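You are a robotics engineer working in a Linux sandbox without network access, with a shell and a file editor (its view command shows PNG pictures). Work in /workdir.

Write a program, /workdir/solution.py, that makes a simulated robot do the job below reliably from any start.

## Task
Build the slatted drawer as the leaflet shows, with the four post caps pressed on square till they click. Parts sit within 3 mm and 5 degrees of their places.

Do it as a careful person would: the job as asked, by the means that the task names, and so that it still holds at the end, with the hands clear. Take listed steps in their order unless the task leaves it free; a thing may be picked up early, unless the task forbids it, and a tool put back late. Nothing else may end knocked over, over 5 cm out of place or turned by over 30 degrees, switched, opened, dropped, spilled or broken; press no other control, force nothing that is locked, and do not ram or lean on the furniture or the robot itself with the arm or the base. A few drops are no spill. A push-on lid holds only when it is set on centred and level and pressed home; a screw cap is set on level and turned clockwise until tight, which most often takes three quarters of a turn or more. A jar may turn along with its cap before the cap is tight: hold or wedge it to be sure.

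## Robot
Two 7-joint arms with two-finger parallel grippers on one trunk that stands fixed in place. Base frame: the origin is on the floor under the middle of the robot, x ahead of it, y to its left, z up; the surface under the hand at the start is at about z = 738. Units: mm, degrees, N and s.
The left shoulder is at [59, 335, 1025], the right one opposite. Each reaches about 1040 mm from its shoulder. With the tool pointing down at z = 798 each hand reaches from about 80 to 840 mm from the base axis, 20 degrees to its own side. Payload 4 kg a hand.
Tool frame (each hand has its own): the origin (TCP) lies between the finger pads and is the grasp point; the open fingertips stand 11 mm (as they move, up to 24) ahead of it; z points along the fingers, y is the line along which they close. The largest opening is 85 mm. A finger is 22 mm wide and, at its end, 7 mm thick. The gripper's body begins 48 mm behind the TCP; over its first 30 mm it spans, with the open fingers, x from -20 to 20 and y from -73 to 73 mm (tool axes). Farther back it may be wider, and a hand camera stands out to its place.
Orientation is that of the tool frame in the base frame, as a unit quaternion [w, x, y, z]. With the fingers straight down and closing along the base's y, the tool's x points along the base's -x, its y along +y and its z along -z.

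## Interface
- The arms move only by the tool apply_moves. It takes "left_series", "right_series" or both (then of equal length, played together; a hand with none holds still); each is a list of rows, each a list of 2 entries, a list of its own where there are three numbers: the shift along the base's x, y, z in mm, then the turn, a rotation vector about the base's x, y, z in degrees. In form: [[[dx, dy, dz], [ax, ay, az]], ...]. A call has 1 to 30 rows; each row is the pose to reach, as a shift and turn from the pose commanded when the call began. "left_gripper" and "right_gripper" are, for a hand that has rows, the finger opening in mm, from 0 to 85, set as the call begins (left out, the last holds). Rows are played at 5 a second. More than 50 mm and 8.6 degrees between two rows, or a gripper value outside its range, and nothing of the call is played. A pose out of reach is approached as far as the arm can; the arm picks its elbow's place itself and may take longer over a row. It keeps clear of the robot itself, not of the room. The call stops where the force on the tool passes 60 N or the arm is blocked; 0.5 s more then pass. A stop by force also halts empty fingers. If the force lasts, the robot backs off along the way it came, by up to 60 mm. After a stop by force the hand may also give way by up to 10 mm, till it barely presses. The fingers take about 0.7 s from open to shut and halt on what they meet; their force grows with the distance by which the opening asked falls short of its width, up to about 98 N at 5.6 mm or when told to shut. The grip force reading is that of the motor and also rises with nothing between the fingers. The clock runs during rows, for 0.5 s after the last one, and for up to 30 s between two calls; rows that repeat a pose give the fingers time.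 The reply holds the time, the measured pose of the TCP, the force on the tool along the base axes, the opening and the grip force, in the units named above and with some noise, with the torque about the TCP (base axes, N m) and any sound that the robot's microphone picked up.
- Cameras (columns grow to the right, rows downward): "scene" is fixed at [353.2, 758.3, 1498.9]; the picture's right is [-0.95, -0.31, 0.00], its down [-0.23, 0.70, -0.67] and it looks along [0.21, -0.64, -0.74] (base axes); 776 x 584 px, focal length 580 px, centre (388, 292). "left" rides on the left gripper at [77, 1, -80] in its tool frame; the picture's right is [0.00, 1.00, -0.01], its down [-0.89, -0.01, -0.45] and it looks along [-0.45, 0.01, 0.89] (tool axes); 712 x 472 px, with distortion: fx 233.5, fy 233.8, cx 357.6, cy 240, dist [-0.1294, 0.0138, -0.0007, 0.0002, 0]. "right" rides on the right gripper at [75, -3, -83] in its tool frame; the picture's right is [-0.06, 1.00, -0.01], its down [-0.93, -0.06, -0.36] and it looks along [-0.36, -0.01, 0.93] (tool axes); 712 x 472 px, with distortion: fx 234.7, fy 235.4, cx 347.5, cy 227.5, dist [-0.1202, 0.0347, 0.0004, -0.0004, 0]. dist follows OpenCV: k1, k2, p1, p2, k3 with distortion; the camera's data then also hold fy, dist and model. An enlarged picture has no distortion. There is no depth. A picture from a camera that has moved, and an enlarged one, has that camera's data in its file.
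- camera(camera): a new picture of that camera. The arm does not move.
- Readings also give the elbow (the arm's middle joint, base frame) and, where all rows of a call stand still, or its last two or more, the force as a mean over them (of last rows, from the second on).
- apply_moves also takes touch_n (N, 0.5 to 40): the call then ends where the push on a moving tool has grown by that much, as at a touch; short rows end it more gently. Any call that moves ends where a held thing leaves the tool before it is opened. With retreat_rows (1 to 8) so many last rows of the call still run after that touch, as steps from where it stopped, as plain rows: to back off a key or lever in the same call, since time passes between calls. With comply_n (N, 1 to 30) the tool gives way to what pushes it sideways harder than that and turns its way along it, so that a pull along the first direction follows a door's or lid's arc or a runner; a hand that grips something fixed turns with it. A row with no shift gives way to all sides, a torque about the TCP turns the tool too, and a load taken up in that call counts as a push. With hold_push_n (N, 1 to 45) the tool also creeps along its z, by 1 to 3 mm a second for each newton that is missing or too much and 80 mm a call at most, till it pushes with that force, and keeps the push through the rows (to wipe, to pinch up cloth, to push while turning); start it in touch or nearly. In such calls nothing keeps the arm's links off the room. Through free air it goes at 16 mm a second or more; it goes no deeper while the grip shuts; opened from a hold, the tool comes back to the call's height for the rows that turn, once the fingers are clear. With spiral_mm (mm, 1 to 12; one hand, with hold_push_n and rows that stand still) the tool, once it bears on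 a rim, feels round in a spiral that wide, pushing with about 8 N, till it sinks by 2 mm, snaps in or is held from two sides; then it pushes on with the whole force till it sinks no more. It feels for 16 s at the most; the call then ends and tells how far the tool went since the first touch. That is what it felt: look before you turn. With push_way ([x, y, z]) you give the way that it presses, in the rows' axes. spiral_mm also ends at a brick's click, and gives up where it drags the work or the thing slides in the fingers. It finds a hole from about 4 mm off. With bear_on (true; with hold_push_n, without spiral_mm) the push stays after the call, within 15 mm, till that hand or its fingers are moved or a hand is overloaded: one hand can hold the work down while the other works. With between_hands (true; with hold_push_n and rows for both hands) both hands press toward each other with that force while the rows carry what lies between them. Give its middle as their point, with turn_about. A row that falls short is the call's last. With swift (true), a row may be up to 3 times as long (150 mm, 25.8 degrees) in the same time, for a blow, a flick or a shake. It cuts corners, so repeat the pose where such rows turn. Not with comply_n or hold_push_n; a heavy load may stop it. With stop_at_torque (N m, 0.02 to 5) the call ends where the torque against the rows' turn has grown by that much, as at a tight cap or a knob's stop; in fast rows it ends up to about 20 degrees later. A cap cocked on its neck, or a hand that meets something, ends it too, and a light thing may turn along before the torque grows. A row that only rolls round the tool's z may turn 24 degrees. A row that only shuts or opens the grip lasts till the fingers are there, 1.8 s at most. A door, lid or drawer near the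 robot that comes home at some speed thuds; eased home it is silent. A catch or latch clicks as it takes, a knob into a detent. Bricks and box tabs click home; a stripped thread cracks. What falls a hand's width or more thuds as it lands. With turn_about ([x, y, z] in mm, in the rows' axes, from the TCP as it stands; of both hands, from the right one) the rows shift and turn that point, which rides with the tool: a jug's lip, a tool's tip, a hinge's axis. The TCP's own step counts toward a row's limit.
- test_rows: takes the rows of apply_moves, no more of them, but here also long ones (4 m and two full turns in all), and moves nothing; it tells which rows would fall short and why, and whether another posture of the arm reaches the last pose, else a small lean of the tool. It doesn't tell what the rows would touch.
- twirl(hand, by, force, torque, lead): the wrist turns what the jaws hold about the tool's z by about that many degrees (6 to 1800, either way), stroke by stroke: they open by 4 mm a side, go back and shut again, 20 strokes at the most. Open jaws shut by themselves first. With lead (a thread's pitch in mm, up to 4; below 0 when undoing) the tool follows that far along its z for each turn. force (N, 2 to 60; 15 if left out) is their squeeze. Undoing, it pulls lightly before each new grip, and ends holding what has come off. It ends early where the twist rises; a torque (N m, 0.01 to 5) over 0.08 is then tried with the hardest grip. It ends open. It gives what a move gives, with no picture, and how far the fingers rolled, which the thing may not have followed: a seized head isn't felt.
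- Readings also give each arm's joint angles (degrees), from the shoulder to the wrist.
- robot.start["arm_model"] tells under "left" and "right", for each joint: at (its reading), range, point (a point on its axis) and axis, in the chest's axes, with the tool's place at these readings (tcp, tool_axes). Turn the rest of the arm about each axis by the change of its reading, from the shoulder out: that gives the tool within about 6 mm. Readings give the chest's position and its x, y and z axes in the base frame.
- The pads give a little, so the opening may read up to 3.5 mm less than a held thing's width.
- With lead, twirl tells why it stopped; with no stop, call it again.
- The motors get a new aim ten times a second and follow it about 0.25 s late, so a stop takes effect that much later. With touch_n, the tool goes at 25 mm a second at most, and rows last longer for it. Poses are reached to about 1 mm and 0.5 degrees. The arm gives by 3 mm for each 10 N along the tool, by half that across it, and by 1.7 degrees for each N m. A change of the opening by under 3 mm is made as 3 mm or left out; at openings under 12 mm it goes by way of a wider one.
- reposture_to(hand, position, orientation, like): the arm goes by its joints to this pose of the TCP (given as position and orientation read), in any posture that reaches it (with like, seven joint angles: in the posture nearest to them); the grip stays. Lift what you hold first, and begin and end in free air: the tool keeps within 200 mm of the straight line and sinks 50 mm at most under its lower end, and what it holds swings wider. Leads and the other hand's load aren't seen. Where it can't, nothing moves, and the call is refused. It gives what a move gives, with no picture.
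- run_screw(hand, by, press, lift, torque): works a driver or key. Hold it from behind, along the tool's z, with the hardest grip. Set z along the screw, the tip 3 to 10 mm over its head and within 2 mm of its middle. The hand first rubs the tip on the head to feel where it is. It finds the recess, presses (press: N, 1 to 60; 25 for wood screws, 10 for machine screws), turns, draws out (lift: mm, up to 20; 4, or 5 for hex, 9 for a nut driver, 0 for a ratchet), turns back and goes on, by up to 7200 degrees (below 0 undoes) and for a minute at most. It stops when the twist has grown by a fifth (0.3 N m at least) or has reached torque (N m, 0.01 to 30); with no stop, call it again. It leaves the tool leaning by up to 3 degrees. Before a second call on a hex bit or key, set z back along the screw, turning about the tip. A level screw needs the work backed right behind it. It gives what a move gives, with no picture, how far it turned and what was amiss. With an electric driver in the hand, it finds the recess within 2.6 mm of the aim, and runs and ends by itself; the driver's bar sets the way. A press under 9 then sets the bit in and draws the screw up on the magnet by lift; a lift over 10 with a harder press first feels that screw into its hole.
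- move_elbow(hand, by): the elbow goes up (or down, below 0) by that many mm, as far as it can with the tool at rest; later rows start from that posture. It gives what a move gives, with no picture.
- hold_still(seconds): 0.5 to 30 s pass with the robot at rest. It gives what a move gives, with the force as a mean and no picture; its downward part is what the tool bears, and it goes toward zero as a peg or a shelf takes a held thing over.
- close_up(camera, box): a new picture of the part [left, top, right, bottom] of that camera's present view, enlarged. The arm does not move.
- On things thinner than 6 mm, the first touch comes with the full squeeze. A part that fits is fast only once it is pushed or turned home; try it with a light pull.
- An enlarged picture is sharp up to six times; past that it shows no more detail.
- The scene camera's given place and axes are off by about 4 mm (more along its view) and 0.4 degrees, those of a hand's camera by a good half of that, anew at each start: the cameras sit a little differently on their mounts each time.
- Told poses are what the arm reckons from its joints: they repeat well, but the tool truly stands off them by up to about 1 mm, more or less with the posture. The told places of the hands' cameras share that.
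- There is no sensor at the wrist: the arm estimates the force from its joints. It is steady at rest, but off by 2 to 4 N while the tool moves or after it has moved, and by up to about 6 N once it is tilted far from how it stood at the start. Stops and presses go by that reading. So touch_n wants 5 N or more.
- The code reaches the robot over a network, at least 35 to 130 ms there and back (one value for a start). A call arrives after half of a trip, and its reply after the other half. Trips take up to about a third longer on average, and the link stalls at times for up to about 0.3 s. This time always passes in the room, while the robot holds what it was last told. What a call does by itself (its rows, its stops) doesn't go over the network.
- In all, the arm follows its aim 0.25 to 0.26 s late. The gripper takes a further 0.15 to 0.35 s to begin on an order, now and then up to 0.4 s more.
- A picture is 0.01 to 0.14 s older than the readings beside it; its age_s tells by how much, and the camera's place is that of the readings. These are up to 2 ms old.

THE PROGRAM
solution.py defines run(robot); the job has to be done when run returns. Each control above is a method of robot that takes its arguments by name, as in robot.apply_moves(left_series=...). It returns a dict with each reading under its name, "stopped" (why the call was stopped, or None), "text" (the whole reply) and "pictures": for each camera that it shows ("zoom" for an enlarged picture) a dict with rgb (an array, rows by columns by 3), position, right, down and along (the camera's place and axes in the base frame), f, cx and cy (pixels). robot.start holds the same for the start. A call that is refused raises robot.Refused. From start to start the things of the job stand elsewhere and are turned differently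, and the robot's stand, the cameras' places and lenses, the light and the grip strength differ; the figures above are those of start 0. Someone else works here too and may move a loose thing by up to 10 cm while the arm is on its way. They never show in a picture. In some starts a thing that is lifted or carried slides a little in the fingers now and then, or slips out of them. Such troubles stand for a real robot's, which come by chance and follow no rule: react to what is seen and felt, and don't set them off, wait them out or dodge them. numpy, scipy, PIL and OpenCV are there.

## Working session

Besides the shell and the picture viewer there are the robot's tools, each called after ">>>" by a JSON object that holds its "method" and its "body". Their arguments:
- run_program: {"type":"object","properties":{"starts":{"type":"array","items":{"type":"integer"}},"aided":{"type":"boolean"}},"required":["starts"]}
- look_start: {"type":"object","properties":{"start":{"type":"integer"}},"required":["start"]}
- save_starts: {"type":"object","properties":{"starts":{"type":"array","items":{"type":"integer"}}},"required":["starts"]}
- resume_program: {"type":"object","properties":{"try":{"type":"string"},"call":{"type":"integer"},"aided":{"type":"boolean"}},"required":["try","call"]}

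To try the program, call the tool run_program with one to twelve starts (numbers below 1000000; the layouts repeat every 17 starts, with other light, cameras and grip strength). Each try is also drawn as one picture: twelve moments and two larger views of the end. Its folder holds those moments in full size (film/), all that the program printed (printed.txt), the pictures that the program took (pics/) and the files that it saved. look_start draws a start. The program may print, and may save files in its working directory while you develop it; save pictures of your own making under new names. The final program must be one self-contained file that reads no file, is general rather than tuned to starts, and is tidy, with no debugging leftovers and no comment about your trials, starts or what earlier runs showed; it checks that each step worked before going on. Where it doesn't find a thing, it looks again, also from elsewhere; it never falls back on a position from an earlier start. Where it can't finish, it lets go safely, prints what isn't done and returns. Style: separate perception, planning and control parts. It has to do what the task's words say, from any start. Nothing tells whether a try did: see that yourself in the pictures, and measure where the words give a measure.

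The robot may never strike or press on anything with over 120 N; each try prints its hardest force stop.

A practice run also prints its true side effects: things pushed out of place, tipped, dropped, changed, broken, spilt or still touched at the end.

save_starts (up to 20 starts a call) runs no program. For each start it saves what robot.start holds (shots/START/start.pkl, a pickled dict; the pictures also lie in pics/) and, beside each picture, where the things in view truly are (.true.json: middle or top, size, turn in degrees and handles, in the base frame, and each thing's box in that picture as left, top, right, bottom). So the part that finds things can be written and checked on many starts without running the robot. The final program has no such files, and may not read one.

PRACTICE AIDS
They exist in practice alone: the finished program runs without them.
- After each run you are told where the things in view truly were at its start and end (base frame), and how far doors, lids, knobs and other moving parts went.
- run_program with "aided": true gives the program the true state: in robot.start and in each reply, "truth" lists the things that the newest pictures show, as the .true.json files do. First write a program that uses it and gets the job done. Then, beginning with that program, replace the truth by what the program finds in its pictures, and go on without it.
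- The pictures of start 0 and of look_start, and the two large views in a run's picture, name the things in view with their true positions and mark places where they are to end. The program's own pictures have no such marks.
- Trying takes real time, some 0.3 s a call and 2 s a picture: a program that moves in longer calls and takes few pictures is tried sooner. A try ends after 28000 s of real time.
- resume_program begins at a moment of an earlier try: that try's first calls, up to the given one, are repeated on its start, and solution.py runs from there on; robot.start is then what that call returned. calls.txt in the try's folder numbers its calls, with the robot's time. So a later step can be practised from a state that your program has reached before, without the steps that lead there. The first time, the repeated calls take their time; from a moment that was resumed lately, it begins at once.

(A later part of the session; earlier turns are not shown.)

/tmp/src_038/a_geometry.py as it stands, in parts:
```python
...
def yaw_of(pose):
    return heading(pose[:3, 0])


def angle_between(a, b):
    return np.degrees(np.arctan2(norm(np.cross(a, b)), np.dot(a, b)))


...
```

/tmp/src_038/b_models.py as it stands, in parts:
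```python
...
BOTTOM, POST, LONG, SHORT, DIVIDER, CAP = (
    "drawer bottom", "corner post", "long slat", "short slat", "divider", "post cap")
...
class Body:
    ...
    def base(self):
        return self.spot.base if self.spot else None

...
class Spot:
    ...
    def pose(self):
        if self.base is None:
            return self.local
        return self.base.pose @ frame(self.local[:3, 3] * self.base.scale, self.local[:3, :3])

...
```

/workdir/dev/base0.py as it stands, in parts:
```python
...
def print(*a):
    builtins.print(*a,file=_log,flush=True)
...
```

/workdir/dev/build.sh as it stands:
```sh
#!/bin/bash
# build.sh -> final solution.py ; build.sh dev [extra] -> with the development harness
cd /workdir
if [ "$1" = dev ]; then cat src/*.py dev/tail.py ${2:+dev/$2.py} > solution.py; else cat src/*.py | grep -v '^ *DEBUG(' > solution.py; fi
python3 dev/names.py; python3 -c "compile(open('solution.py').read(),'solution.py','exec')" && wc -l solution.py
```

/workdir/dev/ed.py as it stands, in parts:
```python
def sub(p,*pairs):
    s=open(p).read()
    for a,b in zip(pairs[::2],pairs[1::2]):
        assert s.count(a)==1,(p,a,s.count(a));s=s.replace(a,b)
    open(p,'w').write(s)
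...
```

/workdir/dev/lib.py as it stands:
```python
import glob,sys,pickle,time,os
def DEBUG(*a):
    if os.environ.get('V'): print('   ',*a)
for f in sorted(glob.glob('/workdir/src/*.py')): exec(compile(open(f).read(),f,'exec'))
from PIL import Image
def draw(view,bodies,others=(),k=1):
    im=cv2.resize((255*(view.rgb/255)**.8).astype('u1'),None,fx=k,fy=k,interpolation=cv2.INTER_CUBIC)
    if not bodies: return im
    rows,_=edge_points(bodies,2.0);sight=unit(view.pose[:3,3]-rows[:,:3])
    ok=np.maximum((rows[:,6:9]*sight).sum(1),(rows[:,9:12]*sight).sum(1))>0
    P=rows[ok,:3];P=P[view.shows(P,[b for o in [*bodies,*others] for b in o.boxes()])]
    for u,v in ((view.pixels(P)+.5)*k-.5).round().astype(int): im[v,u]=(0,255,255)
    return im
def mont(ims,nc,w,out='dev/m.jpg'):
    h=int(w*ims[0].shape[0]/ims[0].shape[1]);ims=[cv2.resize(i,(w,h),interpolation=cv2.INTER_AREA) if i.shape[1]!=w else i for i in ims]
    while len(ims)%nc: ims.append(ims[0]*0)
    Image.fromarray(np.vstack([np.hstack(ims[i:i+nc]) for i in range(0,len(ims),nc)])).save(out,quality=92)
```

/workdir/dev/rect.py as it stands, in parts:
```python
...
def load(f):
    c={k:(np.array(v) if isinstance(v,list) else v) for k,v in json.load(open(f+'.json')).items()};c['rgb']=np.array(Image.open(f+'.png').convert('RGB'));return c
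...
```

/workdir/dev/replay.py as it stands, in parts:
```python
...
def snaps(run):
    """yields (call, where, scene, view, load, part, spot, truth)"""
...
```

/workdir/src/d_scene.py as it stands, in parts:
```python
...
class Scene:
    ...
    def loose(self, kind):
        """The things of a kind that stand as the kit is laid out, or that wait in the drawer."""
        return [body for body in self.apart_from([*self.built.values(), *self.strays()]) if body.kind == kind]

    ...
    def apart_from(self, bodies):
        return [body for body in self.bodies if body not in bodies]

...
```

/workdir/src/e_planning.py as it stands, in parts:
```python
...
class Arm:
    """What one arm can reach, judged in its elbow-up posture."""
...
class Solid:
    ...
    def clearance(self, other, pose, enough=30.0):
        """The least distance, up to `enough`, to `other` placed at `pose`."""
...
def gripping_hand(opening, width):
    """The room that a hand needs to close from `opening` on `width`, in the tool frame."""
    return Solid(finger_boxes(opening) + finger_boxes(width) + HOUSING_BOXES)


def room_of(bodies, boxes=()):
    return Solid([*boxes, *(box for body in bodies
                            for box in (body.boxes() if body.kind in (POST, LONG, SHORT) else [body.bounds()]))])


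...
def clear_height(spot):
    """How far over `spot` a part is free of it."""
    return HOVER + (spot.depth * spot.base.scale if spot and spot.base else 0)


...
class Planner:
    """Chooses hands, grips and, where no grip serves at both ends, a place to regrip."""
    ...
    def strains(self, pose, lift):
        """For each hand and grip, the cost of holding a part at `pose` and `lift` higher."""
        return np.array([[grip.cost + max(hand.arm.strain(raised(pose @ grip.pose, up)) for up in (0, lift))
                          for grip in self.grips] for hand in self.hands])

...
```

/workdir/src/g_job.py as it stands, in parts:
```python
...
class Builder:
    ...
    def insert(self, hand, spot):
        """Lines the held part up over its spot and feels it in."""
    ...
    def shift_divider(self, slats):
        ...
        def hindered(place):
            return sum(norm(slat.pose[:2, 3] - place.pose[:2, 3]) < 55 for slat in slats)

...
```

```bash
cd /workdir && cat > dev/t51.py <<'E'
exec(open('/workdir/dev/replay.py').read())
from types import SimpleNamespace as NS
start=pickle.load(open('dev/start.pkl','rb'))
hands=[NS(arm=Arm(s,start),side=s) for s in('left','right')]
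for q in snaps(sys.argv[1]):
    if q.i>=int(sys.argv[2]):
        S=q.S;print('call',q.i,q.where,S.scale)
        for b in S.bodies: print('  ',b.kind,np.round(b.pose[:3,3]),round(yaw_of(b.pose)),round(angle_between(b.pose[:3,2],Z)),b.base and b.base.kind, b in S.built.values())
        P=Planner(S,hands,SHORT)
        def d(g): return '%d/%d/%d'%(round(angle_between(g.pose[:3,2],-Z)*np.sign(g.pose[0,2]+1e-9)),round(g.pose[0,3]),np.sign(g.pose[1,1]))
        for p in S.loose(SHORT):
            st=P.strains(p.pose,max(clear_height(p.spot),55))
            for h,row in zip(hands,st):
                for k in np.argsort(row)[:14]:
                    if np.isfinite(row[k]):
                        g=P.grips[k];hull=gripping_hand(g.opening,g.width)
                        c=sorted((room_of([b]).clearance(hull,p.pose@g.pose),b.kind) for b in S.apart_from([p]))[:2]
                        print(h.side,d(g),round(row[k],1),[(round(a,1),b) for a,b in c])
        break
E
OMP_NUM_THREADS=1 python3 dev/t51.py 046_start371 40
```

```text
call 41 ['survey', 'recover', 'attempt', 'build'] 0.9279334371599096
   drawer bottom [554.  95. 747.] 72 0 None False
   leaflet [741. 121. 734.] 4 59 None False
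   short slat [602. 336. 744.] 101 1 short rack False
   post holder [ 549. -223.  733.] 53 0 None False
   long rack [392. 349. 732.] 104 0 None False
   short rack [602. 336. 733.] 100 1 None False
   post cap [ 356. -118.  732.] 36 0 None False
   post cap [388. 155. 732.] 49 0 None False
   post cap [ 416. -325.  732.] 35 0 None False
   post cap [ 410. -120.  731.] 81 0 None False
   corner post [649. 177. 747.] 162 0 drawer bottom True
   corner post [524. 217. 747.] -108 0 drawer bottom True
   corner post [584. -28. 748.] 72 0 drawer bottom True
   corner post [459.  12. 748.] -18 0 drawer bottom True
   long slat [491. 114. 747.] 72 0 drawer bottom True
   long slat [617.  75. 747.] 72 0 drawer bottom True
   short slat [522.  -8. 748.] 162 0 drawer bottom True
   short slat [586. 197. 747.] 162 0 drawer bottom True
   divider [548. 326. 758.] 100 1 short rack False
   long slat [617.  75. 789.] 72 0 drawer bottom True
   long slat [491. 115. 789.] 72 0 drawer bottom True
   short slat [522.  -8. 789.] 162 0 drawer bottom True
left 0/0/-1 0.0 [(np.float64(-3.7), 'divider'), (np.float64(5.6), 'short rack')]
left 0/0/1 0.0 [(np.float64(-3.7), 'divider'), (np.float64(5.6), 'short rack')]
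left -10/2/1 0.7 [(np.float64(-4.0), 'divider'), (np.float64(5.6), 'short rack')]
left -10/2/-1 0.7 [(np.float64(-4.0), 'divider'), (np.float64(5.6), 'short rack')]
left 10/-2/1 0.7 [(np.float64(-3.7), 'divider'), (np.float64(5.6), 'short rack')]
left 10/-2/-1 1.0 [(np.float64(-3.7), 'divider'), (np.float64(5.6), 'short rack')]
left 0/-20/-1 2.8 [(np.float64(-3.5), 'divider'), (np.float64(5.6), 'short rack')]
left 0/20/-1 2.8 [(np.float64(-4.1), 'divider'), (np.float64(5.6), 'short rack')]
left 0/-20/1 2.8 [(np.float64(-3.5), 'divider'), (np.float64(5.6), 'short rack')]
left 0/20/1 2.8 [(np.float64(-4.1), 'divider'), (np.float64(5.6), 'short rack')]
left 20/-4/1 2.8 [(np.float64(-3.5), 'divider'), (np.float64(5.6), 'short rack')]
left -20/4/-1 2.8 [(np.float64(-4.1), 'divider'), (np.float64(5.6), 'short rack')]
left -20/4/1 2.8 [(np.float64(-4.1), 'divider'), (np.float64(5.6), 'short rack')]
left -10/-18/1 3.4 [(np.float64(-3.6), 'divider'), (np.float64(5.6), 'short rack')]
```

```bash
cd /workdir && cat src/b_models.py
```

```text
# ======================================================================================
# Models: the kit at its nominal size (a start scales all of it by one factor), the gripper
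# ======================================================================================

BOTTOM, POST, LONG, SHORT, DIVIDER, CAP = (
    "drawer bottom", "corner post", "long slat", "short slat", "divider", "post cap")
LEAFLET, HOLDER, LONG_RACK, SHORT_RACK = "leaflet", "post holder", "long rack", "short rack"
POST_FOOT = "post's tenon"
KIT = {POST: 4, DIVIDER: 1, LONG: 4, SHORT: 4, CAP: 4}
BOARDS = (LONG, SHORT, DIVIDER)
FIXTURE_FOR = {POST: HOLDER, LONG: LONG_RACK, SHORT: SHORT_RACK, DIVIDER: SHORT_RACK}

PLATE = 18.0                # thickness of the bottom and of the post holder
SOCKET = (116.0, 71.0)      # a socket's middle, from the bottom's middle
POST_HEIGHT, TENON, STUD = 90.7, 14.0, 8.0
SLAT_HEIGHT, EAR = 45.0, 4.0
DIVIDER_HEIGHT, TAB = 75.0, 12.0
CAP_HEIGHT = 14.0
RACK_FLOOR, RACK_HEIGHT, RACK_PITCH = 16.0, 28.0, 34.0
HOLDER_FLOOR, HOLDER_PITCH = 6.0, 58.0
LEAFLET_SLOPE = 60.0
REST_HEIGHT = {POST: HOLDER_FLOOR + TENON, DIVIDER: RACK_FLOOR + TAB, LONG: RACK_FLOOR - EAR,
               SHORT: RACK_FLOOR - EAR, CAP: 0.0}      # of a part's origin, as the kit is laid out


@dataclass
class Edge:
    """A convex edge between two faces, rounded with `radius`."""
    start: np.ndarray
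    end: np.ndarray
    normals: tuple
    radius: float


@dataclass
class Shape:
    material: str
    boxes: list
    edges: list = field(default_factory=list)
    symmetry: float = 180.0     # the smallest turn about z that leaves the shape as it is


def rectangle(half_x, half_y, x=0.0, y=0.0):
    return [(x + i * half_x, y + j * half_y) for i, j in ((1, -1), (1, 1), (-1, 1), (-1, -1))]


def rim_edges(outline, level, facing, radius, axes=np.eye(3)):
    """The edges round a flat face, given by its anticlockwise outline (clockwise for a hole)."""
    corners = [np.array([*corner, level]) @ axes for corner in outline]
    return [Edge(a, b, (facing * axes[2], unit(np.cross(b - a, axes[2]))), radius)
            for a, b in zip(corners, corners[1:] + corners[:1])]


def prism_edges(outline, low, high, radius, axes=np.eye(3)):
    under = rim_edges(outline, low, -1, radius, axes)
    over = rim_edges(outline, high, 1, radius, axes)
    sides = [(under[i - 1].normals[1], under[i].normals[1]) for i in range(len(outline))]
    return under + over + [Edge(a.start, b.start, normals, radius)
                           for a, b, normals in zip(under, over, sides)
                           if np.cross(*normals) @ axes[2] > 0]


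def block_shape(material, half_x, half_y, low, high, radius=1.0, symmetry=180.0):
    return Shape(material, [Box.spanning((-half_x, half_x), (-half_y, half_y), (low, high))],
                 prism_edges(rectangle(half_x, half_y), low, high, radius), symmetry)


def board_shape(material, right_half, blocks):
    """An 8 mm board in the x-z plane, from the right half of its outline, bottom to top."""
    outline = right_half + [(-x, z) for x, z in reversed(right_half)]
    return Shape(material, [Box.spanning(xs, (-4, 4), zs) for xs, zs in blocks],
                 prism_edges(outline, -4, 4, 1.0, np.array([X, Z, -Y])))


def slat_shape(length):
    end, neck, top = length / 2, length / 2 - 14, SLAT_HEIGHT
    return board_shape(
        "wood", [(neck, EAR), (neck, 0), (end, 0), (end, top), (neck, top), (neck, top - EAR)],
        [((-end, end), (EAR, top - EAR)), ((neck, end), (0, top)), ((-end, -neck), (0, top))])


def post_shape():
    """Stands on its shoulder at z = 0, with grooves toward +x and +y."""
    side, floor, lip, tall = 13, 6, 4.4, (0, POST_HEIGHT)
    outline = [(side, -side), (side, -lip), (floor, -lip), (floor, lip), (side, lip), (side, side),
               (lip, side), (lip, floor), (-lip, floor), (-lip, side), (-side, side), (-side, -side)]
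    blocks = [((-side, floor), (-side, floor), tall), ((-side, side), (-side, -lip), tall),
              ((-side, -lip), (-side, side), tall), ((lip, side), (lip, side), tall),
              ((-4, 4), (-4, 4), (0, POST_HEIGHT + STUD)), ((-7, 7), (-7, 7), (-TENON, 0))]
    return Shape("red", [Box.spanning(*block) for block in blocks],
                 prism_edges(outline, *tall, 0.9), 360.0)


def bottom_shape():
    """Its top face is at z = 0; the holes show at the foot of their 1 mm chamfers."""
    holes = [rectangle(7.25, 7.25, x, y) for x, y in rectangle(*SOCKET)] + [rectangle(4.3, 40.3)]
    edges = prism_edges(rectangle(130, 85), -PLATE, 0, 1.0)
    for hole in holes:
        edges += rim_edges(hole[::-1], -1, 1, 0.0)
    return Shape("wood", [Box.spanning((-130, 130), (-85, 85), (-PLATE, -1))], edges)


SHAPES = {
    BOTTOM: bottom_shape(),
    POST: post_shape(),
    POST_FOOT: block_shape("pale", 7, 7, -TENON, 2),
    LONG: slat_shape(216.6),
    SHORT: slat_shape(126.6),
    DIVIDER: board_shape("green", [(40, -TAB), (40, 0), (64.6, 0), (64.6, DIVIDER_HEIGHT)],
                         [((-64.6, 64.6), (0, DIVIDER_HEIGHT)), ((-40, 40), (-TAB, 10))]),
    CAP: block_shape("black", 15, 15, 0, CAP_HEIGHT, 2.0, 90.0),
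    HOLDER: block_shape("wood", 115, 35, 0, PLATE),
    LONG_RACK: block_shape("brown", 37, 2 * RACK_PITCH, 0, RACK_HEIGHT),
    SHORT_RACK: block_shape("brown", 37, 2.5 * RACK_PITCH, 0, RACK_HEIGHT),
    LEAFLET: Shape("white", [Box.spanning((0, 305), (-205, 205), (-120, 0))],
                   rim_edges(rectangle(150, 205, 150), 0, 1, 0.0), 360.0),
}


@dataclass(eq=False)
class Body:
    """A thing at a pose; `spot` is the place in another body where it stands, if any."""
    kind: str
    pose: np.ndarray
    scale: float
    spot: object = None

    @property
    def base(self):
        return self.spot.base if self.spot else None

    @property
    def shape(self):
        return SHAPES[self.kind]

    def at(self, pose):
        return Body(self.kind, pose, self.scale)

    def boxes(self):
        return [box.placed(self.pose, self.scale) for box in self.shape.boxes]

    def bounds(self):
        low = np.min([box.pose[:3, 3] - box.half for box in self.shape.boxes], axis=0)
        high = np.max([box.pose[:3, 3] + box.half for box in self.shape.boxes], axis=0)
        return Box.spanning(*zip(low, high)).placed(self.pose, self.scale)

    def core(self):
        """The box that is left without tenon, stud, tab and ears."""
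        box = Box.spanning((-13, 13), (-13, 13), (0, POST_HEIGHT)) if self.kind == POST else self.shape.boxes[0]
        return box.placed(self.pose, self.scale)

    def turned(self, vector):
        """The same thing, turned about the middle of its core."""
        core = self.core().pose
        return self.at(core @ frame(rotation=turn(vector)) @ inverse(core) @ self.pose)

    def uppermost(self):
        """The normal of the face that lies uppermost."""
        return max([*self.pose[:3, :3].T, *-self.pose[:3, :3].T], key=Z.dot)

    def levelled(self):
        up = self.uppermost()
        return self.turned(self.pose[:3, :3].T @ unit(np.cross(up, Z)) * angle_between(up, Z))

    def ways_up(self):
        """A slat is the same with either edge up."""
        return [self, self.turned(180 * X)] if self.kind in (LONG, SHORT) else [self]

    def coincides(self, other):
        """Whether two sightings are of one and the same thing."""
        return self.kind == other.kind and self.core().distance(other.middle()) < 3.5

    def tilt(self):
        return angle_between(self.pose[:3, 2], Z)

    def middle(self):
        return self.bounds().pose[:3, 3]

    def foot(self):
        return self.bounds().corners()[:, 2].min()

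    def top(self):
        return self.bounds().corners()[:, 2].max()


@dataclass(eq=False)
class Spot:
    """A place for a part, in the frame of `base`; the last `depth` mm of the way are a fit."""
    kind: str
    base: Body
    local: np.ndarray
    depth: float

    @property
    def pose(self):
        if self.base is None:
            return self.local
        return self.base.pose @ frame(self.local[:3, 3] * self.base.scale, self.local[:3, :3])

    def turns(self, step):
        return [Spot(self.kind, self.base, self.local @ upright(0, 0, 0, yaw), self.depth)
                for yaw in np.arange(0, 360, step)]


def building_steps(bottom):
    """The leaflet's steps, each a list of the seats that it fills."""
    x, y = SOCKET
    corners = [(-x, -y, 0), (x, -y, 90), (x, y, 180), (-x, y, 270)]
    sides = [(LONG, 0, -y, 0), (LONG, 0, y, 0), (SHORT, -x, 0, 90), (SHORT, x, 0, 90)]
    return [[Spot(POST, bottom, upright(x, y, 0, yaw), TENON) for x, y, yaw in corners],
            *([Spot(kind, bottom, upright(x, y, z, yaw), POST_HEIGHT - z) for kind, x, y, yaw in sides]
              for z in (0, SLAT_HEIGHT)),
            [Spot(DIVIDER, bottom, upright(0, 0, 0, 90), 2 * SLAT_HEIGHT + TAB)],
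            [Spot(CAP, bottom, upright(x, y, POST_HEIGHT), STUD) for x, y, _ in corners]]


def slots_of(fixture, kind):
    """The places in the holder or in a rack where a part can stand."""
    if fixture.kind == HOLDER:
        places = [(HOLDER_PITCH * (i - 1.5), 0) for i in range(4)]
    else:
        count = 4 if fixture.kind == LONG_RACK else 5
        places = [(0, RACK_PITCH * (i - (count - 1) / 2)) for i in range(count)]
    return [Spot(kind, fixture, upright(x, y, REST_HEIGHT[kind]), TENON) for x, y in places]


def fingertip(gap):
    """How far the fingertips stand ahead of the TCP at an opening."""
    return 24 - 13 * (np.clip(gap, 0, 85) / 85) ** 2.7


def finger_boxes(gap):
    """Pads, fingers, links and palm in the tool frame."""
    tip, inner = fingertip(gap), gap / 2
    one_side = [(11, (inner, inner + 5), (tip - 38, tip)),
                (8, (inner, inner + 11.5), (tip - 38, tip - 5)),
                (19, (inner, inner + 32), (tip - 58, tip - 37)),
                (20, (min(inner, 7), max(inner + 31, 55)), (-55, tip - 55))]
    return [Box.spanning((-x, x), side * np.array(ys), zs)
            for x, ys, zs in one_side for side in (1, -1)]


HOUSING_BOXES = [Box.spanning((-20, 20), (-40, 40), (-60, -48)),        # palm
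                 Box.spanning((-20, 20), (-72, 72), (-100, -56)),       # knuckles
                 Box.spanning((-38, 38), (-42, 42), (-170, -100)),      # motor
                 Box.spanning((-56, -30), (-17, 17), (-120, -78)),      # connector
                 Box.spanning((62, 106), (-18, 18), (-120, -76)),       # camera
                 Box.spanning((30, 80), (-47, 47), (-162, -138)),       # wrist module
                 Box.spanning((-55, 55), (-55, 55), (-360, -170))]      # wrist
```

```bash
cd /workdir && cat src/d_scene.py
```

```text
# ---- Keeping track of the scene ------------------------------------------------------

def stands_in(part, spot):
    offset = carry(inverse(spot.pose), part.pose[:3, 3])
    return part.tilt() < 5 and np.all(np.abs(offset) < (40 if part.kind in BOARDS else 8, 8, 20))


def spot_of(part, fixture):
    """The slot of `fixture` in which `part` stands, if any."""
    return next((spot for spot in slots_of(fixture, part.kind) if stands_in(part, spot)), None)


class Scene:
    """What is known of the table and of the things on it."""

    def __init__(self):
        self.bodies, self.built = [], {}
        self.bottom, self.scale = None, 1.0
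        self.table, self.outline = 738.0, None
        self.mishaps = []       # the tool's poses at both ends of the transfers that went wrong

    def set_bottom(self, bottom):
        self.bodies = [bottom] + [body for body in self.bodies if body is not self.bottom]
        self.bottom, self.table, self.scale = bottom, bottom.foot(), bottom.scale

    def loose(self, kind):
        """The things of a kind that stand as the kit is laid out, or that wait in the drawer."""
        return [body for body in self.apart_from([*self.built.values(), *self.strays()]) if body.kind == kind]

    def strays(self):
        """The parts that lie where they fell."""
        return [part for part in self.bodies if part.kind in KIT and not part.base
                and (part.kind != CAP or part.tilt() > 3 or part.foot() > self.table + 3)]

    def group(self, body):
        """What `body` stands in, followed by all that stands in that."""
        base = body.base or body
        return [base] + [other for other in self.bodies if other.base is base]

    def apart_from(self, bodies):
        return [body for body in self.bodies if body not in bodies]

    def move(self, bodies, motion):
        for body in bodies:
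            body.pose = motion @ body.pose

    def by_the_drawer(self, part):
        """Whether a part lies so near the drawer that its walls may hem it in."""
        return self.bottom.bounds().distance(part.bounds().outline(8)).min() < 52

    def in_sight(self, part, eye):
        """Whether most of a part can be seen from `eye`."""
        points = part.bounds().outline(8)
        hidden = [box.hides(eye, points) for other in self.apart_from(self.group(part)) for box in other.boxes()]
        return np.any(hidden, axis=0).mean() < 0.4

    def finished(self):
        """The scene with the whole drawer standing in it."""
        scene = copy(self)
        scene.bodies = self.bodies + [Body(seat.kind, seat.pose, self.scale, seat) for seat in self.seats()]
        return scene

    def calibrate(self, views, mounts, top):
        """Fits the cameras' mounts and the kit's size to the bottom, whose `top` was felt.

        Each view alone puts the bottom somewhere; the mounts' shifts and the size that
        reconcile these places are the start for a fit to all views at once.
        """
        count = 4 + 3 * len(mounts)
        rows = [np.eye(count)[2:3] * 3, np.eye(count)[3:] / 4]
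        values, yaws = [[3 * top], np.zeros(count - 3)], []
        showing = [view for view in views if view.shows(self.bottom.bounds().outline(20), []).mean() > 0.55]
        for view in showing:
            alone = fit([self.bottom], [view], (9, 9, 9, 0.1, 0.1, 1), (12, 12, 15, 0, 0, 0))
            seen = alone.motion @ self.bottom.pose
            if alone.support > 0.6:
                rows.append(np.column_stack([np.eye(3), view.pose[:3, 3] - seen[:3, 3],
                                             *[-view.pose[:3, :3] * (view.mount is m) for m in mounts]]))
                values.append(seen[:3, 3])
                yaws.append(wrap(yaw_of(seen) - yaw_of(self.bottom.pose)))
        if len(yaws) < max(4, 0.85 * len(showing)):
            return False
        rows, values, weights = np.vstack(rows), np.concatenate(values), 1.0
        for _ in range(6):
            answer = np.linalg.lstsq((rows.T * weights).T, values * weights)[0]
            weights = 1 / np.sqrt(1 + ((rows @ answer - values) / 2) ** 2)
        for mount, shift in zip(mounts, answer[4:].reshape(-1, 3)):
            mount.correction = mount.correction @ frame(shift)
        guess = Body(BOTTOM, upright(*answer[:2], top, yaw_of(self.bottom.pose) + np.median(yaws)),
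                     self.scale * (1 + answer[3]))
        DEBUG("calibration start", round(guess.scale, 4), np.round(answer, 1), "top", top)
        fine = fit([guess], views, (5, 5, 0.3, 0, 0, 2), growth=0.03, mounts=mounts)
        for mount, correction in fine.corrections.items():
            mount.correction = correction
        self.set_bottom(Body(BOTTOM, fine.motion @ guess.pose, guess.scale * fine.growth))
        DEBUG("calibration", round(self.scale, 4), round(self.table, 1), round(fine.support, 2), *[TWIST(m.correction) for m in mounts], CHECK(self.bottom), TRUESCALE())
        return fine.support > 0.6

    def track(self, body, views, screens=()):
        """Follows a small shift of the group that `body` belongs to. False if it isn't there."""
        group = self.group(body)
        self.move(group, frame((self.table - group[0].foot()) * Z))
        result = fit_resting(group, views, [*self.apart_from(group), *screens], 6, 3 if group[1:] else 6)
        DEBUG("  track", group[0].kind, round(result.support, 2), round(result.firmness, 2), MOTION(result.motion, body), np.round(result.spread[:3], 1), SHOW(views, group, result.motion, screens))
        if result.sound:
            self.move(group, result.motion)
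        return result.sound

    def track_led(self, rack, handle, views):
        """Finds a rack that was slid by `handle`, and that may have strayed along that part's slot."""
        rest = [body for body in self.group(rack) if body is not handle]
        result = fit(rest, views, (12, 2, 0.7, 0.1, 0.1, 3), (24, 2, 0, 0, 0, 3), self.apart_from(rest))
        DEBUG("  track led", round(result.support, 2), round(result.firmness, 2), MOTION(result.motion, rack), SHOW(views, rest, result.motion))
        if result.sound:
            self.move(rest, result.motion)
        return result.sound

    def pinpoint(self, part, views):
        """Fits a standing part closely. False if it isn't there."""
        others = self.apart_from([part])
        if part.kind in BOARDS:
            result = fit_lengthwise(part, views, (7, 1.5, 0, 0, 0, 3), (7, 1.5, 0, 0, 0, 1.5), others)
        else:
            result = fit([part], views, (1.5, 1.5, 0, 0, 0, 3), (1.5, 1.5, 0, 0, 0, 6), others)
        DEBUG("  pinpoint", part.kind, round(result.support, 2), round(result.firmness, 2), MOTION(result.motion, part), np.round(result.spread[:2], 1), CHECK(part.at(result.motion @ part.pose)), SHOW(views, [part], result.motion))
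        if result.sound:
            self.move([part], result.motion)
        return result.sound

    def confirm(self, part, views):
        """Whether a part is seen to stand where it is thought to."""
        result = fit([part], views, (0.7, 0.7, 1, 0.4, 0.4, 0.4), None, self.apart_from([part]))
        shift, angle = difference(result.motion @ part.bounds().pose, part.bounds().pose)
        DEBUG("  confirm", part.kind, round(result.support, 2), round(result.firmness, 2), round(shift, 1), round(angle, 1), CHECK(part), SHOW(views, [part], result.motion))
        return result.support > 0.48 and shift < (5.5 if result.support > 0.75 else 3.2) and angle < 4

    def grooves_agree(self, part, views):
        """Whether a post's grooves face as was thought; if not, its pose is put right and it isn't built."""
        if part.kind != POST:
            return True
        yaw, margin = groove_turn(part, views, self.apart_from([part]))
        if yaw and margin > 0.22:
            part.pose = part.pose @ upright(0, 0, 0, yaw)
            self.unbuild([part])
            return False
        return True

    def unbuild(self, parts):
        self.built = {seat: part for seat, part in self.built.items() if part not in parts}

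    def forget(self, bodies):
        self.bodies = self.apart_from(bodies)
        self.unbuild(bodies)

    def review(self, views):
        """Follows what has shifted a little and forgets what is gone. Returns the standing parts in doubt."""
        self.forget(self.strays())
        if not self.track(self.bottom, views):
            self.follow_bottom(views)
        for base in [body for body in self.bodies if not body.base and body.kind not in (BOTTOM, LEAFLET)]:
            if not self.track(base, views):
                self.forget(self.group(base))
        return [part for part in self.bodies if part.base and not self.confirm(part, views)]

    def follow_bottom(self, views):
        """Finds the bottom anew after it was moved, with all that stands in it."""
        seen = find_bottom(views, self, 0.7, 0)
        if seen:
            yaw = wrap(yaw_of(seen.pose) - yaw_of(self.bottom.pose), 180) + yaw_of(self.bottom.pose)
            self.move(self.group(self.bottom), upright(*seen.pose[:3, 3], yaw) @ inverse(self.bottom.pose))

    def take_stock(self, views, held=()):
        """Searches `views` for the posts and boards that are neither known nor `held`, and for their fixtures."""
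        for kind in FIXTURE_FOR:
            self.search(kind, views, held)
        for post in self.strays():
            if post.kind == POST:
                post.pose = post.pose @ upright(0, 0, 0, groove_turn(post, views, self.apart_from([post]))[0])
        for kind in (HOLDER, LONG_RACK, SHORT_RACK):
            parts = [body for body in self.bodies if FIXTURE_FOR.get(body.kind) == kind and not body.base]
            if parts and not self.loose(kind):
                self.bodies += filter(None, [self.find_fixture(kind, parts, views)])
            for part, fixture in itertools.product(parts, self.loose(kind)):
                part.spot = spot_of(part, fixture)
            self.forget([part for part in parts if not part.base])
        DEBUG("stock", *["\n   " + body.kind + " " + CHECK(body) for body in self.bodies])

    def find_caps(self, views):
        self.search(CAP, views, ())
        for cap in self.loose(CAP):
            cap.pose = right_way_round(cap, views, ()).pose
        DEBUG("caps", *["\n   " + body.kind + " " + CHECK(body) for body in self.bodies if body.kind == CAP])

    def missing(self, kind, held=()):
        return KIT[kind] - sum(body.kind == kind for body in (*self.bodies, *held))

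    def search(self, kind, views, held):
        if missing := self.missing(kind, held):
            model = Body(kind, upright(0, 0, self.table + REST_HEIGHT[kind] * self.scale), self.scale)
            self.bodies += find(model, views, self.bodies, missing, self.outline)

    def suspects(self, kind, views, hints=()):
        """What may be a missing part. A cap has no long edges, so its footprints are looked for too."""
        model = Body(kind, np.eye(4), self.scale)
        if kind == CAP and not hints:
            ways = [way.at(shifted(way.pose, [*-way.middle()[:2], self.table - way.foot()]))
                    for way in (model, model.turned(90 * X))]
            hints = [cap for way in ways for cap in find(way, views, self.bodies, 1, self.outline)]
        return find_strays(model, views, self, hints)

    def admit(self, part, views):
        """Takes a suspect on as a known part, if close `views` bear it out."""
        part, support = laid_level(right_way_round(part, views, self.bodies), views, self.bodies, self.table)
        DEBUG("  admit", part.kind, round(support, 2), round(part.tilt()), CHECK(part))
        if support > 0.75:
            for spot in self.vacant(self.seats(part.kind) + self.slots(part.kind)):
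                if stands_in(part, spot) and abs(part.pose[2, 3] - spot.pose[2, 3]) < 5:
                    part.spot = spot
            self.bodies.append(part)
        return support > 0.75

    def find_fixture(self, kind, parts, views):
        """Finds the holder or rack in which most of `parts` stand."""
        model, guesses = Body(kind, np.eye(4), self.scale), []
        for part in parts:
            yaws = [yaw_of(part.pose)]
            if kind == HOLDER:
                yaws = [heading(other.middle() - part.middle()) for other in parts if other is not part]
                yaws = yaws or [yaw_of(part.pose) + a + b for a in (0, 90) for b in (-6, 0, 6)]
            for yaw, slot in itertools.product(yaws, slots_of(model, part.kind)):
                guess = model.at(upright(*part.pose[:2, 3], self.table, yaw) @ upright(*-slot.pose[:2, 3], 0))
                filled = sum(spot_of(other, guess) is not None for other in parts)
                if all(norm(guess.middle() - old.middle()) > 6 or abs(wrap(yaw - yaw_of(old.pose), 180)) > 3
                       for _, old in guesses):
                    guesses.append((filled, guess))
        most, best, best_score = max(filled for filled, _ in guesses), None, 0.8
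        doubt = (2, 5, 0, 0, 0, 3) if kind == HOLDER else (6, 0, 0, 0, 0, 1)
        for guess in [guess for filled, guess in guesses if filled == most]:
            for along in (0,) if kind == HOLDER else (0, -11, 11, -22, 22):
                fixture = guess.at(guess.pose @ frame(along * X))
                result = fit([fixture], views, doubt, doubt, self.bodies)
                if result.support + result.firmness > best_score:
                    best, best_score = fixture.at(result.motion @ fixture.pose), result.support + result.firmness
        DEBUG("fixture", kind, most, round(best_score, 2), *[np.round(carry(inverse(best.pose), part.pose[:3, 3]) / self.scale) for part in parts if best])
        return best

    def occupant(self, spot):
        return next((part for part in self.bodies if part.kind in KIT and stands_in(part, spot)), None)

    def vacant(self, spots):
        return [spot for spot in spots if not self.occupant(spot)]

    def free_places(self, near, radius, count):
        """Places on the table, between the known things and `radius` clear of them."""
        outline = cv2.convexHull(np.float32([body.pose[:2, 3] for body in self.bodies]))
        grid = np.array([(x, y, self.table + 10) for x in range(260, 720, 20) for y in range(-500, 520, 20)
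                         if cv2.pointPolygonTest(outline, (x, y), False) >= 0]).reshape(-1, 3)
        clear = np.min([body.bounds().distance(grid) for body in self.bodies], axis=0)
        places = []
        for place in sorted(grid[clear > radius], key=lambda place: norm(place[:2] - near[:2])):
            if len(places) < count and all(norm(place - other) > 80 for other in places):
                places.append(place)
        return [place[:2] for place in places]

    def seats(self, kind=None):
        return [seat for step in building_steps(self.bottom) for seat in step if kind in (None, seat.kind)]

    def slots(self, kind):
        return [slot for fixture in self.loose(FIXTURE_FOR.get(kind)) for slot in slots_of(fixture, kind)]

    def stores(self, kind, near):
        """Where a part can be put by: in its fixture or, for a cap, on the table `near` a place."""
        if kind == CAP:
            return [spot for place in self.free_places(near, 45, 4)
                    for spot in Spot(CAP, None, upright(*place, self.table), 0).turns(45)]
        return [spot for slot in self.vacant(self.slots(kind)) for spot in slot.turns(90 if kind == POST else 180)]

    def stopovers(self, seat):
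        """Where a part on its way to `seat` can be set down and gripped anew."""
        spots = self.stores(seat.kind, np.array([450, seat.pose[1, 3] / 2]))
        alike = [spot for spot in self.seats(seat.kind) if spot.depth == seat.depth and seat.kind != CAP]
        return spots + [spot for other in self.vacant(alike)
                        for spot in other.turns(90 if seat.kind == POST else 180)]
```

```bash
cd /workdir && python3 - <<'E'
import sys;sys.path.insert(0,'dev')
from ed import sub
sub('src/g_job.py','place.pose[:2, 3]) < 55 for slat','place.pose[:2, 3]) < 58 for slat')
E
dev/build.sh dev x6; ls dev/states | tail; cat dev/x6.py | head -30
```

```text
2797 solution.py
017_start2_344.pkl
017_start5_128.pkl
017_start6_196.pkl
017_start9_374.pkl
030_start289_495.pkl
030_start290_738.pkl
037_start310_288.pkl
037_start323_164.pkl
044_start368_82.pkl
044_start371_436.pkl

# experiment: goes on from the state that an earlier try had (for resume_program at an apply_moves of a survey)
import glob
_init = Builder.__init__
def _resumed(self, robot):
    now = robot.start
    for f in glob.glob('/workdir/dev/states/*.pkl'):
        t, position, start, s = pickle.load(open(f, 'rb'))
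        if norm(np.subtract(position, now['left_position'] + now['right_position'])) < 1.5 and abs(t - now['t']) < 8: break
    else: raise RuntimeError('no state %s' % now['t'])
    DEBUG('STATE', f); robot.start = start; _init(self, robot); S = self.scene
    S.table, S.scale, S.outline = s['table'], s['scale'], s['outline']; S.bodies = [Body(*b[:3]) for b in s['bodies']]; S.bottom = S.bodies[0]
    self.steps = building_steps(S.bottom); self.inspect = lambda: None
    for b, t in zip(S.bodies, s['bodies']):
        p = t[3]; b.spot = p and Spot(p[0], None if p[1] is None else S.bodies[p[1]], p[2], p[3])
        if t[4]: S.built[min((q for st in self.steps for q in st if q.kind == b.kind), key=lambda q: norm(q.pose[:3, 3] - b.pose[:3, 3]))] = b
    S.forget([b for i, b in enumerate(S.bodies) if any(o.coincides(b) for o in S.bodies[:i])])
    for h in self.hands:
        h.reply = now; h.aim = h.pose; h.opening = h.gap; c, l, _, gap = s['hands'][h.side]; h.mount.correction = c; h.mount.gains = s.get('gains', {}).get(h.side, h.mount.gains)
        if l: h.load = Body(*l, S.scale); h.grip = Grip(inverse(l[1]), gap, min(85, gap + 12), 0); h.opening = 0
Builder.__init__ = _resumed
```

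>>> {"method": "resume_program", "body": {"try": "044_start371", "call": 436, "aided": true}}

```text
start 371: the program ran to its end; ended at 1110 s after 149 calls; force stops 0; side effects: none; picture: runs/047_start371/film.png
truly, at the start (base frame, mm): drawer bottom middle [553.0, 96.0, 740.0], turned -108.0 degrees; corner post middle [598.0, -159.0, 789.0], turned 137.0 degrees; corner post middle [566.0, -202.0, 789.0], turned -127.0 degrees; corner post middle [533.0, -246.0, 789.0], turned 140.0 degrees; corner post middle [501.0, -289.0, 789.0], turned -35.0 degrees; long slat middle [347.0, 337.0, 763.0], turned 104.0 degrees; long slat middle [378.0, 345.0, 763.0], turned 104.0 degrees; long slat middle [408.0, 353.0, 763.0], turned 104.0 degrees; long slat middle [439.0, 360.0, 763.0], turned 104.0 degrees; short slat middle [543.0, 326.0, 763.0], turned -80.0 degrees; short slat middle [574.0, 331.0, 763.0], turned 100.0 degrees; short slat middle [605.0, 336.0, 763.0], turned -80.0 degrees; short slat middle [636.0, 341.0, 763.0], turned 100.0 degrees; divider middle [670.0, 330.0, 787.0], turned 101.0 degrees; post cap middle [388.0, 154.0, 738.0], turned -131.0 degrees; post cap middle [416.0, -326.0, 738.0], turned 125.0 degrees
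truly, at the end (base frame, mm): drawer bottom middle [554.0, 94.0, 740.0], turned -108.0 degrees; corner post middle [649.0, 176.0, 787.0], turned 162.0 degrees; corner post middle [524.0, 216.0, 787.0], turned -108.0 degrees; corner post middle [584.0, -27.0, 787.0], turned 72.0 degrees; corner post middle [460.0, 12.0, 787.0], turned -17.0 degrees; long slat middle [616.0, 74.0, 811.0], turned 72.0 degrees; long slat middle [492.0, 114.0, 811.0], turned 72.0 degrees; long slat middle [492.0, 114.0, 769.0], turned 72.0 degrees; long slat middle [617.0, 74.0, 769.0], turned 72.0 degrees; short slat middle [587.0, 196.0, 769.0], turned -18.0 degrees; short slat middle [522.0, -8.0, 769.0], turned -18.0 degrees; short slat middle [587.0, 196.0, 811.0], turned -18.0 degrees; short slat middle [522.0, -8.0, 811.0], turned 163.0 degrees; divider middle [554.0, 94.0, 777.0], turned 162.0 degrees; post cap middle [584.0, -27.0, 839.0], turned -108.0 degrees; post cap middle [460.0, 12.0, 839.0], turned 72.0 degrees
The drawer is built, and all four caps have clicked.
```

```bash
cd /workdir && dev/build.sh && awk 'length>116{print FILENAME": "FNR": "length}' solution.py; grep -nEi "debug|truth|open\(|pickle|start [0-9]|trial|TODO|layout|earlier run" solution.py; sed -n 1,40p solution.py; python3 -m pyflakes solution.py 2>&1 | head; grep -c '#' solution.py
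```

```text
2670 solution.py
1859:def ways_into_the_open(scene, arms, part):
1894:    ways = ways_into_the_open(scene, [hand.arm for hand in hands], part)
"""Builds the slatted drawer: four posts, two rings of slats, the divider and four caps.

The hands' cameras survey the table, and edge models of the parts are fitted to their pictures.
Each part is looked at closely, gripped, lined up over its seat, felt in and checked. After any
trouble the table is surveyed anew, fallen parts are picked up, and the work goes on.

Sections: geometry, models, perception, planning, control, and the job itself.
Lengths are in mm, angles in degrees, forces in N; poses are 4x4 matrices in the base frame.
"""
import itertools
import re
from collections import Counter
from contextlib import suppress
from copy import copy
from dataclasses import dataclass, field, replace
from functools import cache

import cv2
import numpy as np
from scipy.optimize import linear_sum_assignment
from scipy.spatial.transform import Rotation

# ======================================================================================
# Geometry
# ======================================================================================

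X, Y, Z = np.eye(3)
FINGERS_DOWN = np.diag([1.0, -1.0, -1.0])
CORNER_SIGNS = np.array(list(itertools.product((-1, 1), repeat=3)))


def turn(vector):
    return Rotation.from_rotvec(vector, degrees=True).as_matrix()


def turn_vector(rotation):
    return Rotation.from_matrix(rotation).as_rotvec(degrees=True)


def frame(origin=(0, 0, 0), rotation=None):
python3.13: No module named pyflakes
69
```

```bash
cd /workdir && cat src/f_control.py; ls shots | head -50
```

```text
# ======================================================================================
# Control
# ======================================================================================

class Trouble(Exception):
    """Something did not go as planned."""


class Hand:
    """Moves one arm, and remembers the pose that it was last told to take."""

    def __init__(self, robot, side):
        self.robot, self.side, self.reply = robot, side, robot.start
        self.arm, self.mount = Arm(side, robot.start), Mount()
        self.lens = robot.start["pictures"][side]
        self.camera = inverse(self.pose) @ camera_pose(self.lens)
        self.aim, self.opening = self.pose, 85.0
        self.load = None        # the part that it holds, in the tool frame
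        self.grip = None        # how it took that part
        self.setbacks = 0       # how many it has had with that part
        self.clicked = False    # whether a click was heard since this was last reset

    def call(self, control, **arguments):
        try:
            return control(**arguments)
        except self.robot.Refused as refusal:
            raise Trouble(f"the robot refused a call: {refusal}") from refusal

    def reading(self, name):
        return self.reply[f"{self.side}_{name}"]

    @property
    def pose(self):
        w, x, y, z = self.reading("orientation")
        return frame(self.reading("position"), Rotation.from_quat([x, y, z, w]).as_matrix())

    @property
    def gap(self):
        return self.reading("finger_gap")

    @property
    def joints(self):
        return np.array(self.reading("joint angles"))

    def held(self):
        """The part that it holds, in the base frame."""
        return self.load.at(self.pose @ self.load.pose)

    def hold(self):
        """Its grip on the part that it holds, as that now lies."""
        return replace(self.grip, pose=inverse(self.load.pose))

    def boxes(self, housing=HOUSING_BOXES):
        return [box.placed(self.pose) for box in (*finger_boxes(self.gap), *housing)]

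    def pads(self):
        """A frame between the finger pads, with y along their closing line, square to the held part."""
        closing, axes = self.pose[:3, 1], self.held().pose[:3, :3].T
        ahead = unit(np.cross(closing, max([*axes, *-axes], key=self.pose[:3, 2].dot)))
        return frame(carry(self.pose, (fingertip(self.gap) - PAD) * Z),
                     np.column_stack([ahead, closing, np.cross(ahead, closing)]))

    def look(self, points=None, blinds=()):
        """An enlarged picture of `points`, or of all that the fingers leave in view."""
        size = np.array(np.shape(self.lens["rgb"])[1::-1])
        low, high = size * (0.085, 0), size * (0.915, 0.83)
        if points is not None:
            local = carry(inverse(self.pose @ self.camera), points)
            rays = np.clip(local[:, :2] / np.maximum(local[:, 2:], 1), -1.3, 1.3)
            square, (k1, k2) = (rays ** 2).sum(1, keepdims=True), self.lens.get("dist", (0, 0))[:2]
            bent = rays * (1 + k1 * square + k2 * square ** 2)
            pixels = (self.lens["cx"], self.lens["cy"]) + self.lens["f"] * bent
            low = np.clip(pixels.min(axis=0) - 20, low, high - 120)
            high = np.clip(pixels.max(axis=0) + 20, low + 120, high)
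        reply = self.call(self.robot.close_up, camera=self.side, box=[int(edge) for edge in (*low, *high)])
        return View(reply["pictures"]["zoom"], self.mount, [*self.boxes(housing=()), *blinds])

    def play(self, poses, opening=None, **options):
        """Plays poses as rows. Returns whether the arm was stopped on the way."""
        if opening is not None and opening != self.opening:
            options[f"{self.side}_gripper"] = float(opening)
        for some in np.array_split(np.array(poses), (len(poses) + 27) // 28):
            rows = [[(pose[:3, 3] - self.aim[:3, 3]).tolist(),
                     turn_vector(pose[:3, :3] @ self.aim[:3, :3].T).tolist()] for pose in some]
            self.reply = self.call(self.robot.apply_moves, **{f"{self.side}_series": rows}, **options)
            self.opening = options.pop(f"{self.side}_gripper", self.opening)
            self.clicked |= bool(re.search("heard.*(click|snap)", self.reply["text"]))
            if self.reply["stopped"]:
                reached = self.pose
                on_path = min(subdivide([self.aim, *some], 0.5, 0.5),
                              key=lambda pose: sum(difference(pose, reached)))
                self.aim = on_path if sum(difference(on_path, reached)) < 4 else reached
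                return True
            self.aim = some[-1]
        return False

    def follow(self, poses, opening=None):
        """Goes through free air along poses."""
        for path in (poses, poses[-1:]):
            stopped = self.play([*pace([self.aim, *path]), path[-1]], opening)
            if stopped:
                self.set_fingers(self.opening)
            self.check_load()
            if stopped:
                break
            arrived = np.all(np.less(difference(self.pose, self.aim), (2.5, 1.5)))
            self.aim = blend(self.aim, self.pose, 0.25 if arrived else 1.0)
            if arrived:
                return
        raise Trouble(f"the {self.side} hand did not get where it was sent")

    def feel(self, goal, force, stride=4.0):
        """Goes straight toward `goal`, and returns whether a touch ended that."""
        touched = self.play([*subdivide([self.aim, goal], stride, 2)[1:], goal], touch_n=force)
        self.check_load()
        return touched

    def wiggle(self, radius):
        """Pushes down lightly and rubs once round a small circle."""
        centre = raised(self.aim, self.pose[2, 3] - self.aim[2, 3] - 3.5)
        circle = [shifted(centre, radius * turn(angle * Z) @ X) for angle in range(0, 400, 30)]
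        self.play([blend(self.aim, centre, 0.5), centre, *circle, centre])
        self.check_load()

    def press(self):
        """Presses down, harder each time, until it clicks; takes the push off after each try."""
        for force in (12, 20, 30, 40):
            if not self.clicked:
                touch = self.aim
                self.feel(raised(touch, -1.1 * force), force, 2)
                DEBUG("  pressed", force, self.clicked, np.round(self.pose[:3, 3] - touch[:3, 3], 1), self.reading("ft_force"), self.reply["stopped"] is not None)
                self.play(subdivide([self.aim, raised(touch, self.pose[2, 3] - touch[2, 3])], 10, 2)[1:])
        return self.clicked

    def set_fingers(self, opening):
        self.play([self.aim] * 3, opening)

    def clasp(self, part, grip):
        """Feels its way in to a part and grips it. Returns the part as it lies in the tool frame."""
        tool = part.pose @ grip.pose
        if self.feel(tool, 7) and self.feel(tool, 9) and carry(inverse(tool), self.pose[:3, 3])[2] < -4:
            raise Trouble(f"the fingers met something over a {part.kind}")
        self.set_fingers(0)
        self.grip, self.setbacks = grip, 0
        DEBUG("  gripped", self.gap, round(grip.width, 1), self.reading("grasp_force"), self.reading("ft_force"))
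        if not -4 < self.gap - grip.width < 2:
            raise Trouble(f"the {self.side} hand's grip failed")
        return part.at(frame(carry(inverse(self.pose), tool[:3, 3]) * (X + Z)) @ inverse(grip.pose))

    def withdraw(self, opening, distance):
        """Opens the fingers and backs off along them."""
        self.load = None
        self.set_fingers(opening)
        self.follow([self.arm.clamp(backed(self.aim, distance))])

    def check_load(self):
        if self.load and self.gap < self.grip.width - 5:
            kind, self.load = self.load.kind, None
            raise Trouble(f"a {kind} slipped out of the {self.side} hand")

    def relax(self):
        """Brings an elbow that has drifted aside back up, in free air."""
        easy = self.arm.posture(self.aim)
        if np.abs(self.joints - easy).max() > 40:
            x, y, z, w = Rotation.from_matrix(self.aim[:3, :3]).as_quat().tolist()
            try:
                self.reply = self.robot.reposture_to(hand=self.side, position=self.aim[:3, 3].tolist(),
                                                     orientation=[w, x, y, z], like=easy.tolist())
            except self.robot.Refused:
                self.reply = self.robot.move_elbow(hand=self.side, by=200)
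            self.aim = self.pose
0
1
10
11
12
13
14
15
16
17
18
19
2
20
21
22
23
24
25
26
27
28
29
3
30
31
32
33
34
4
47
5
6
64
7
8
9
```

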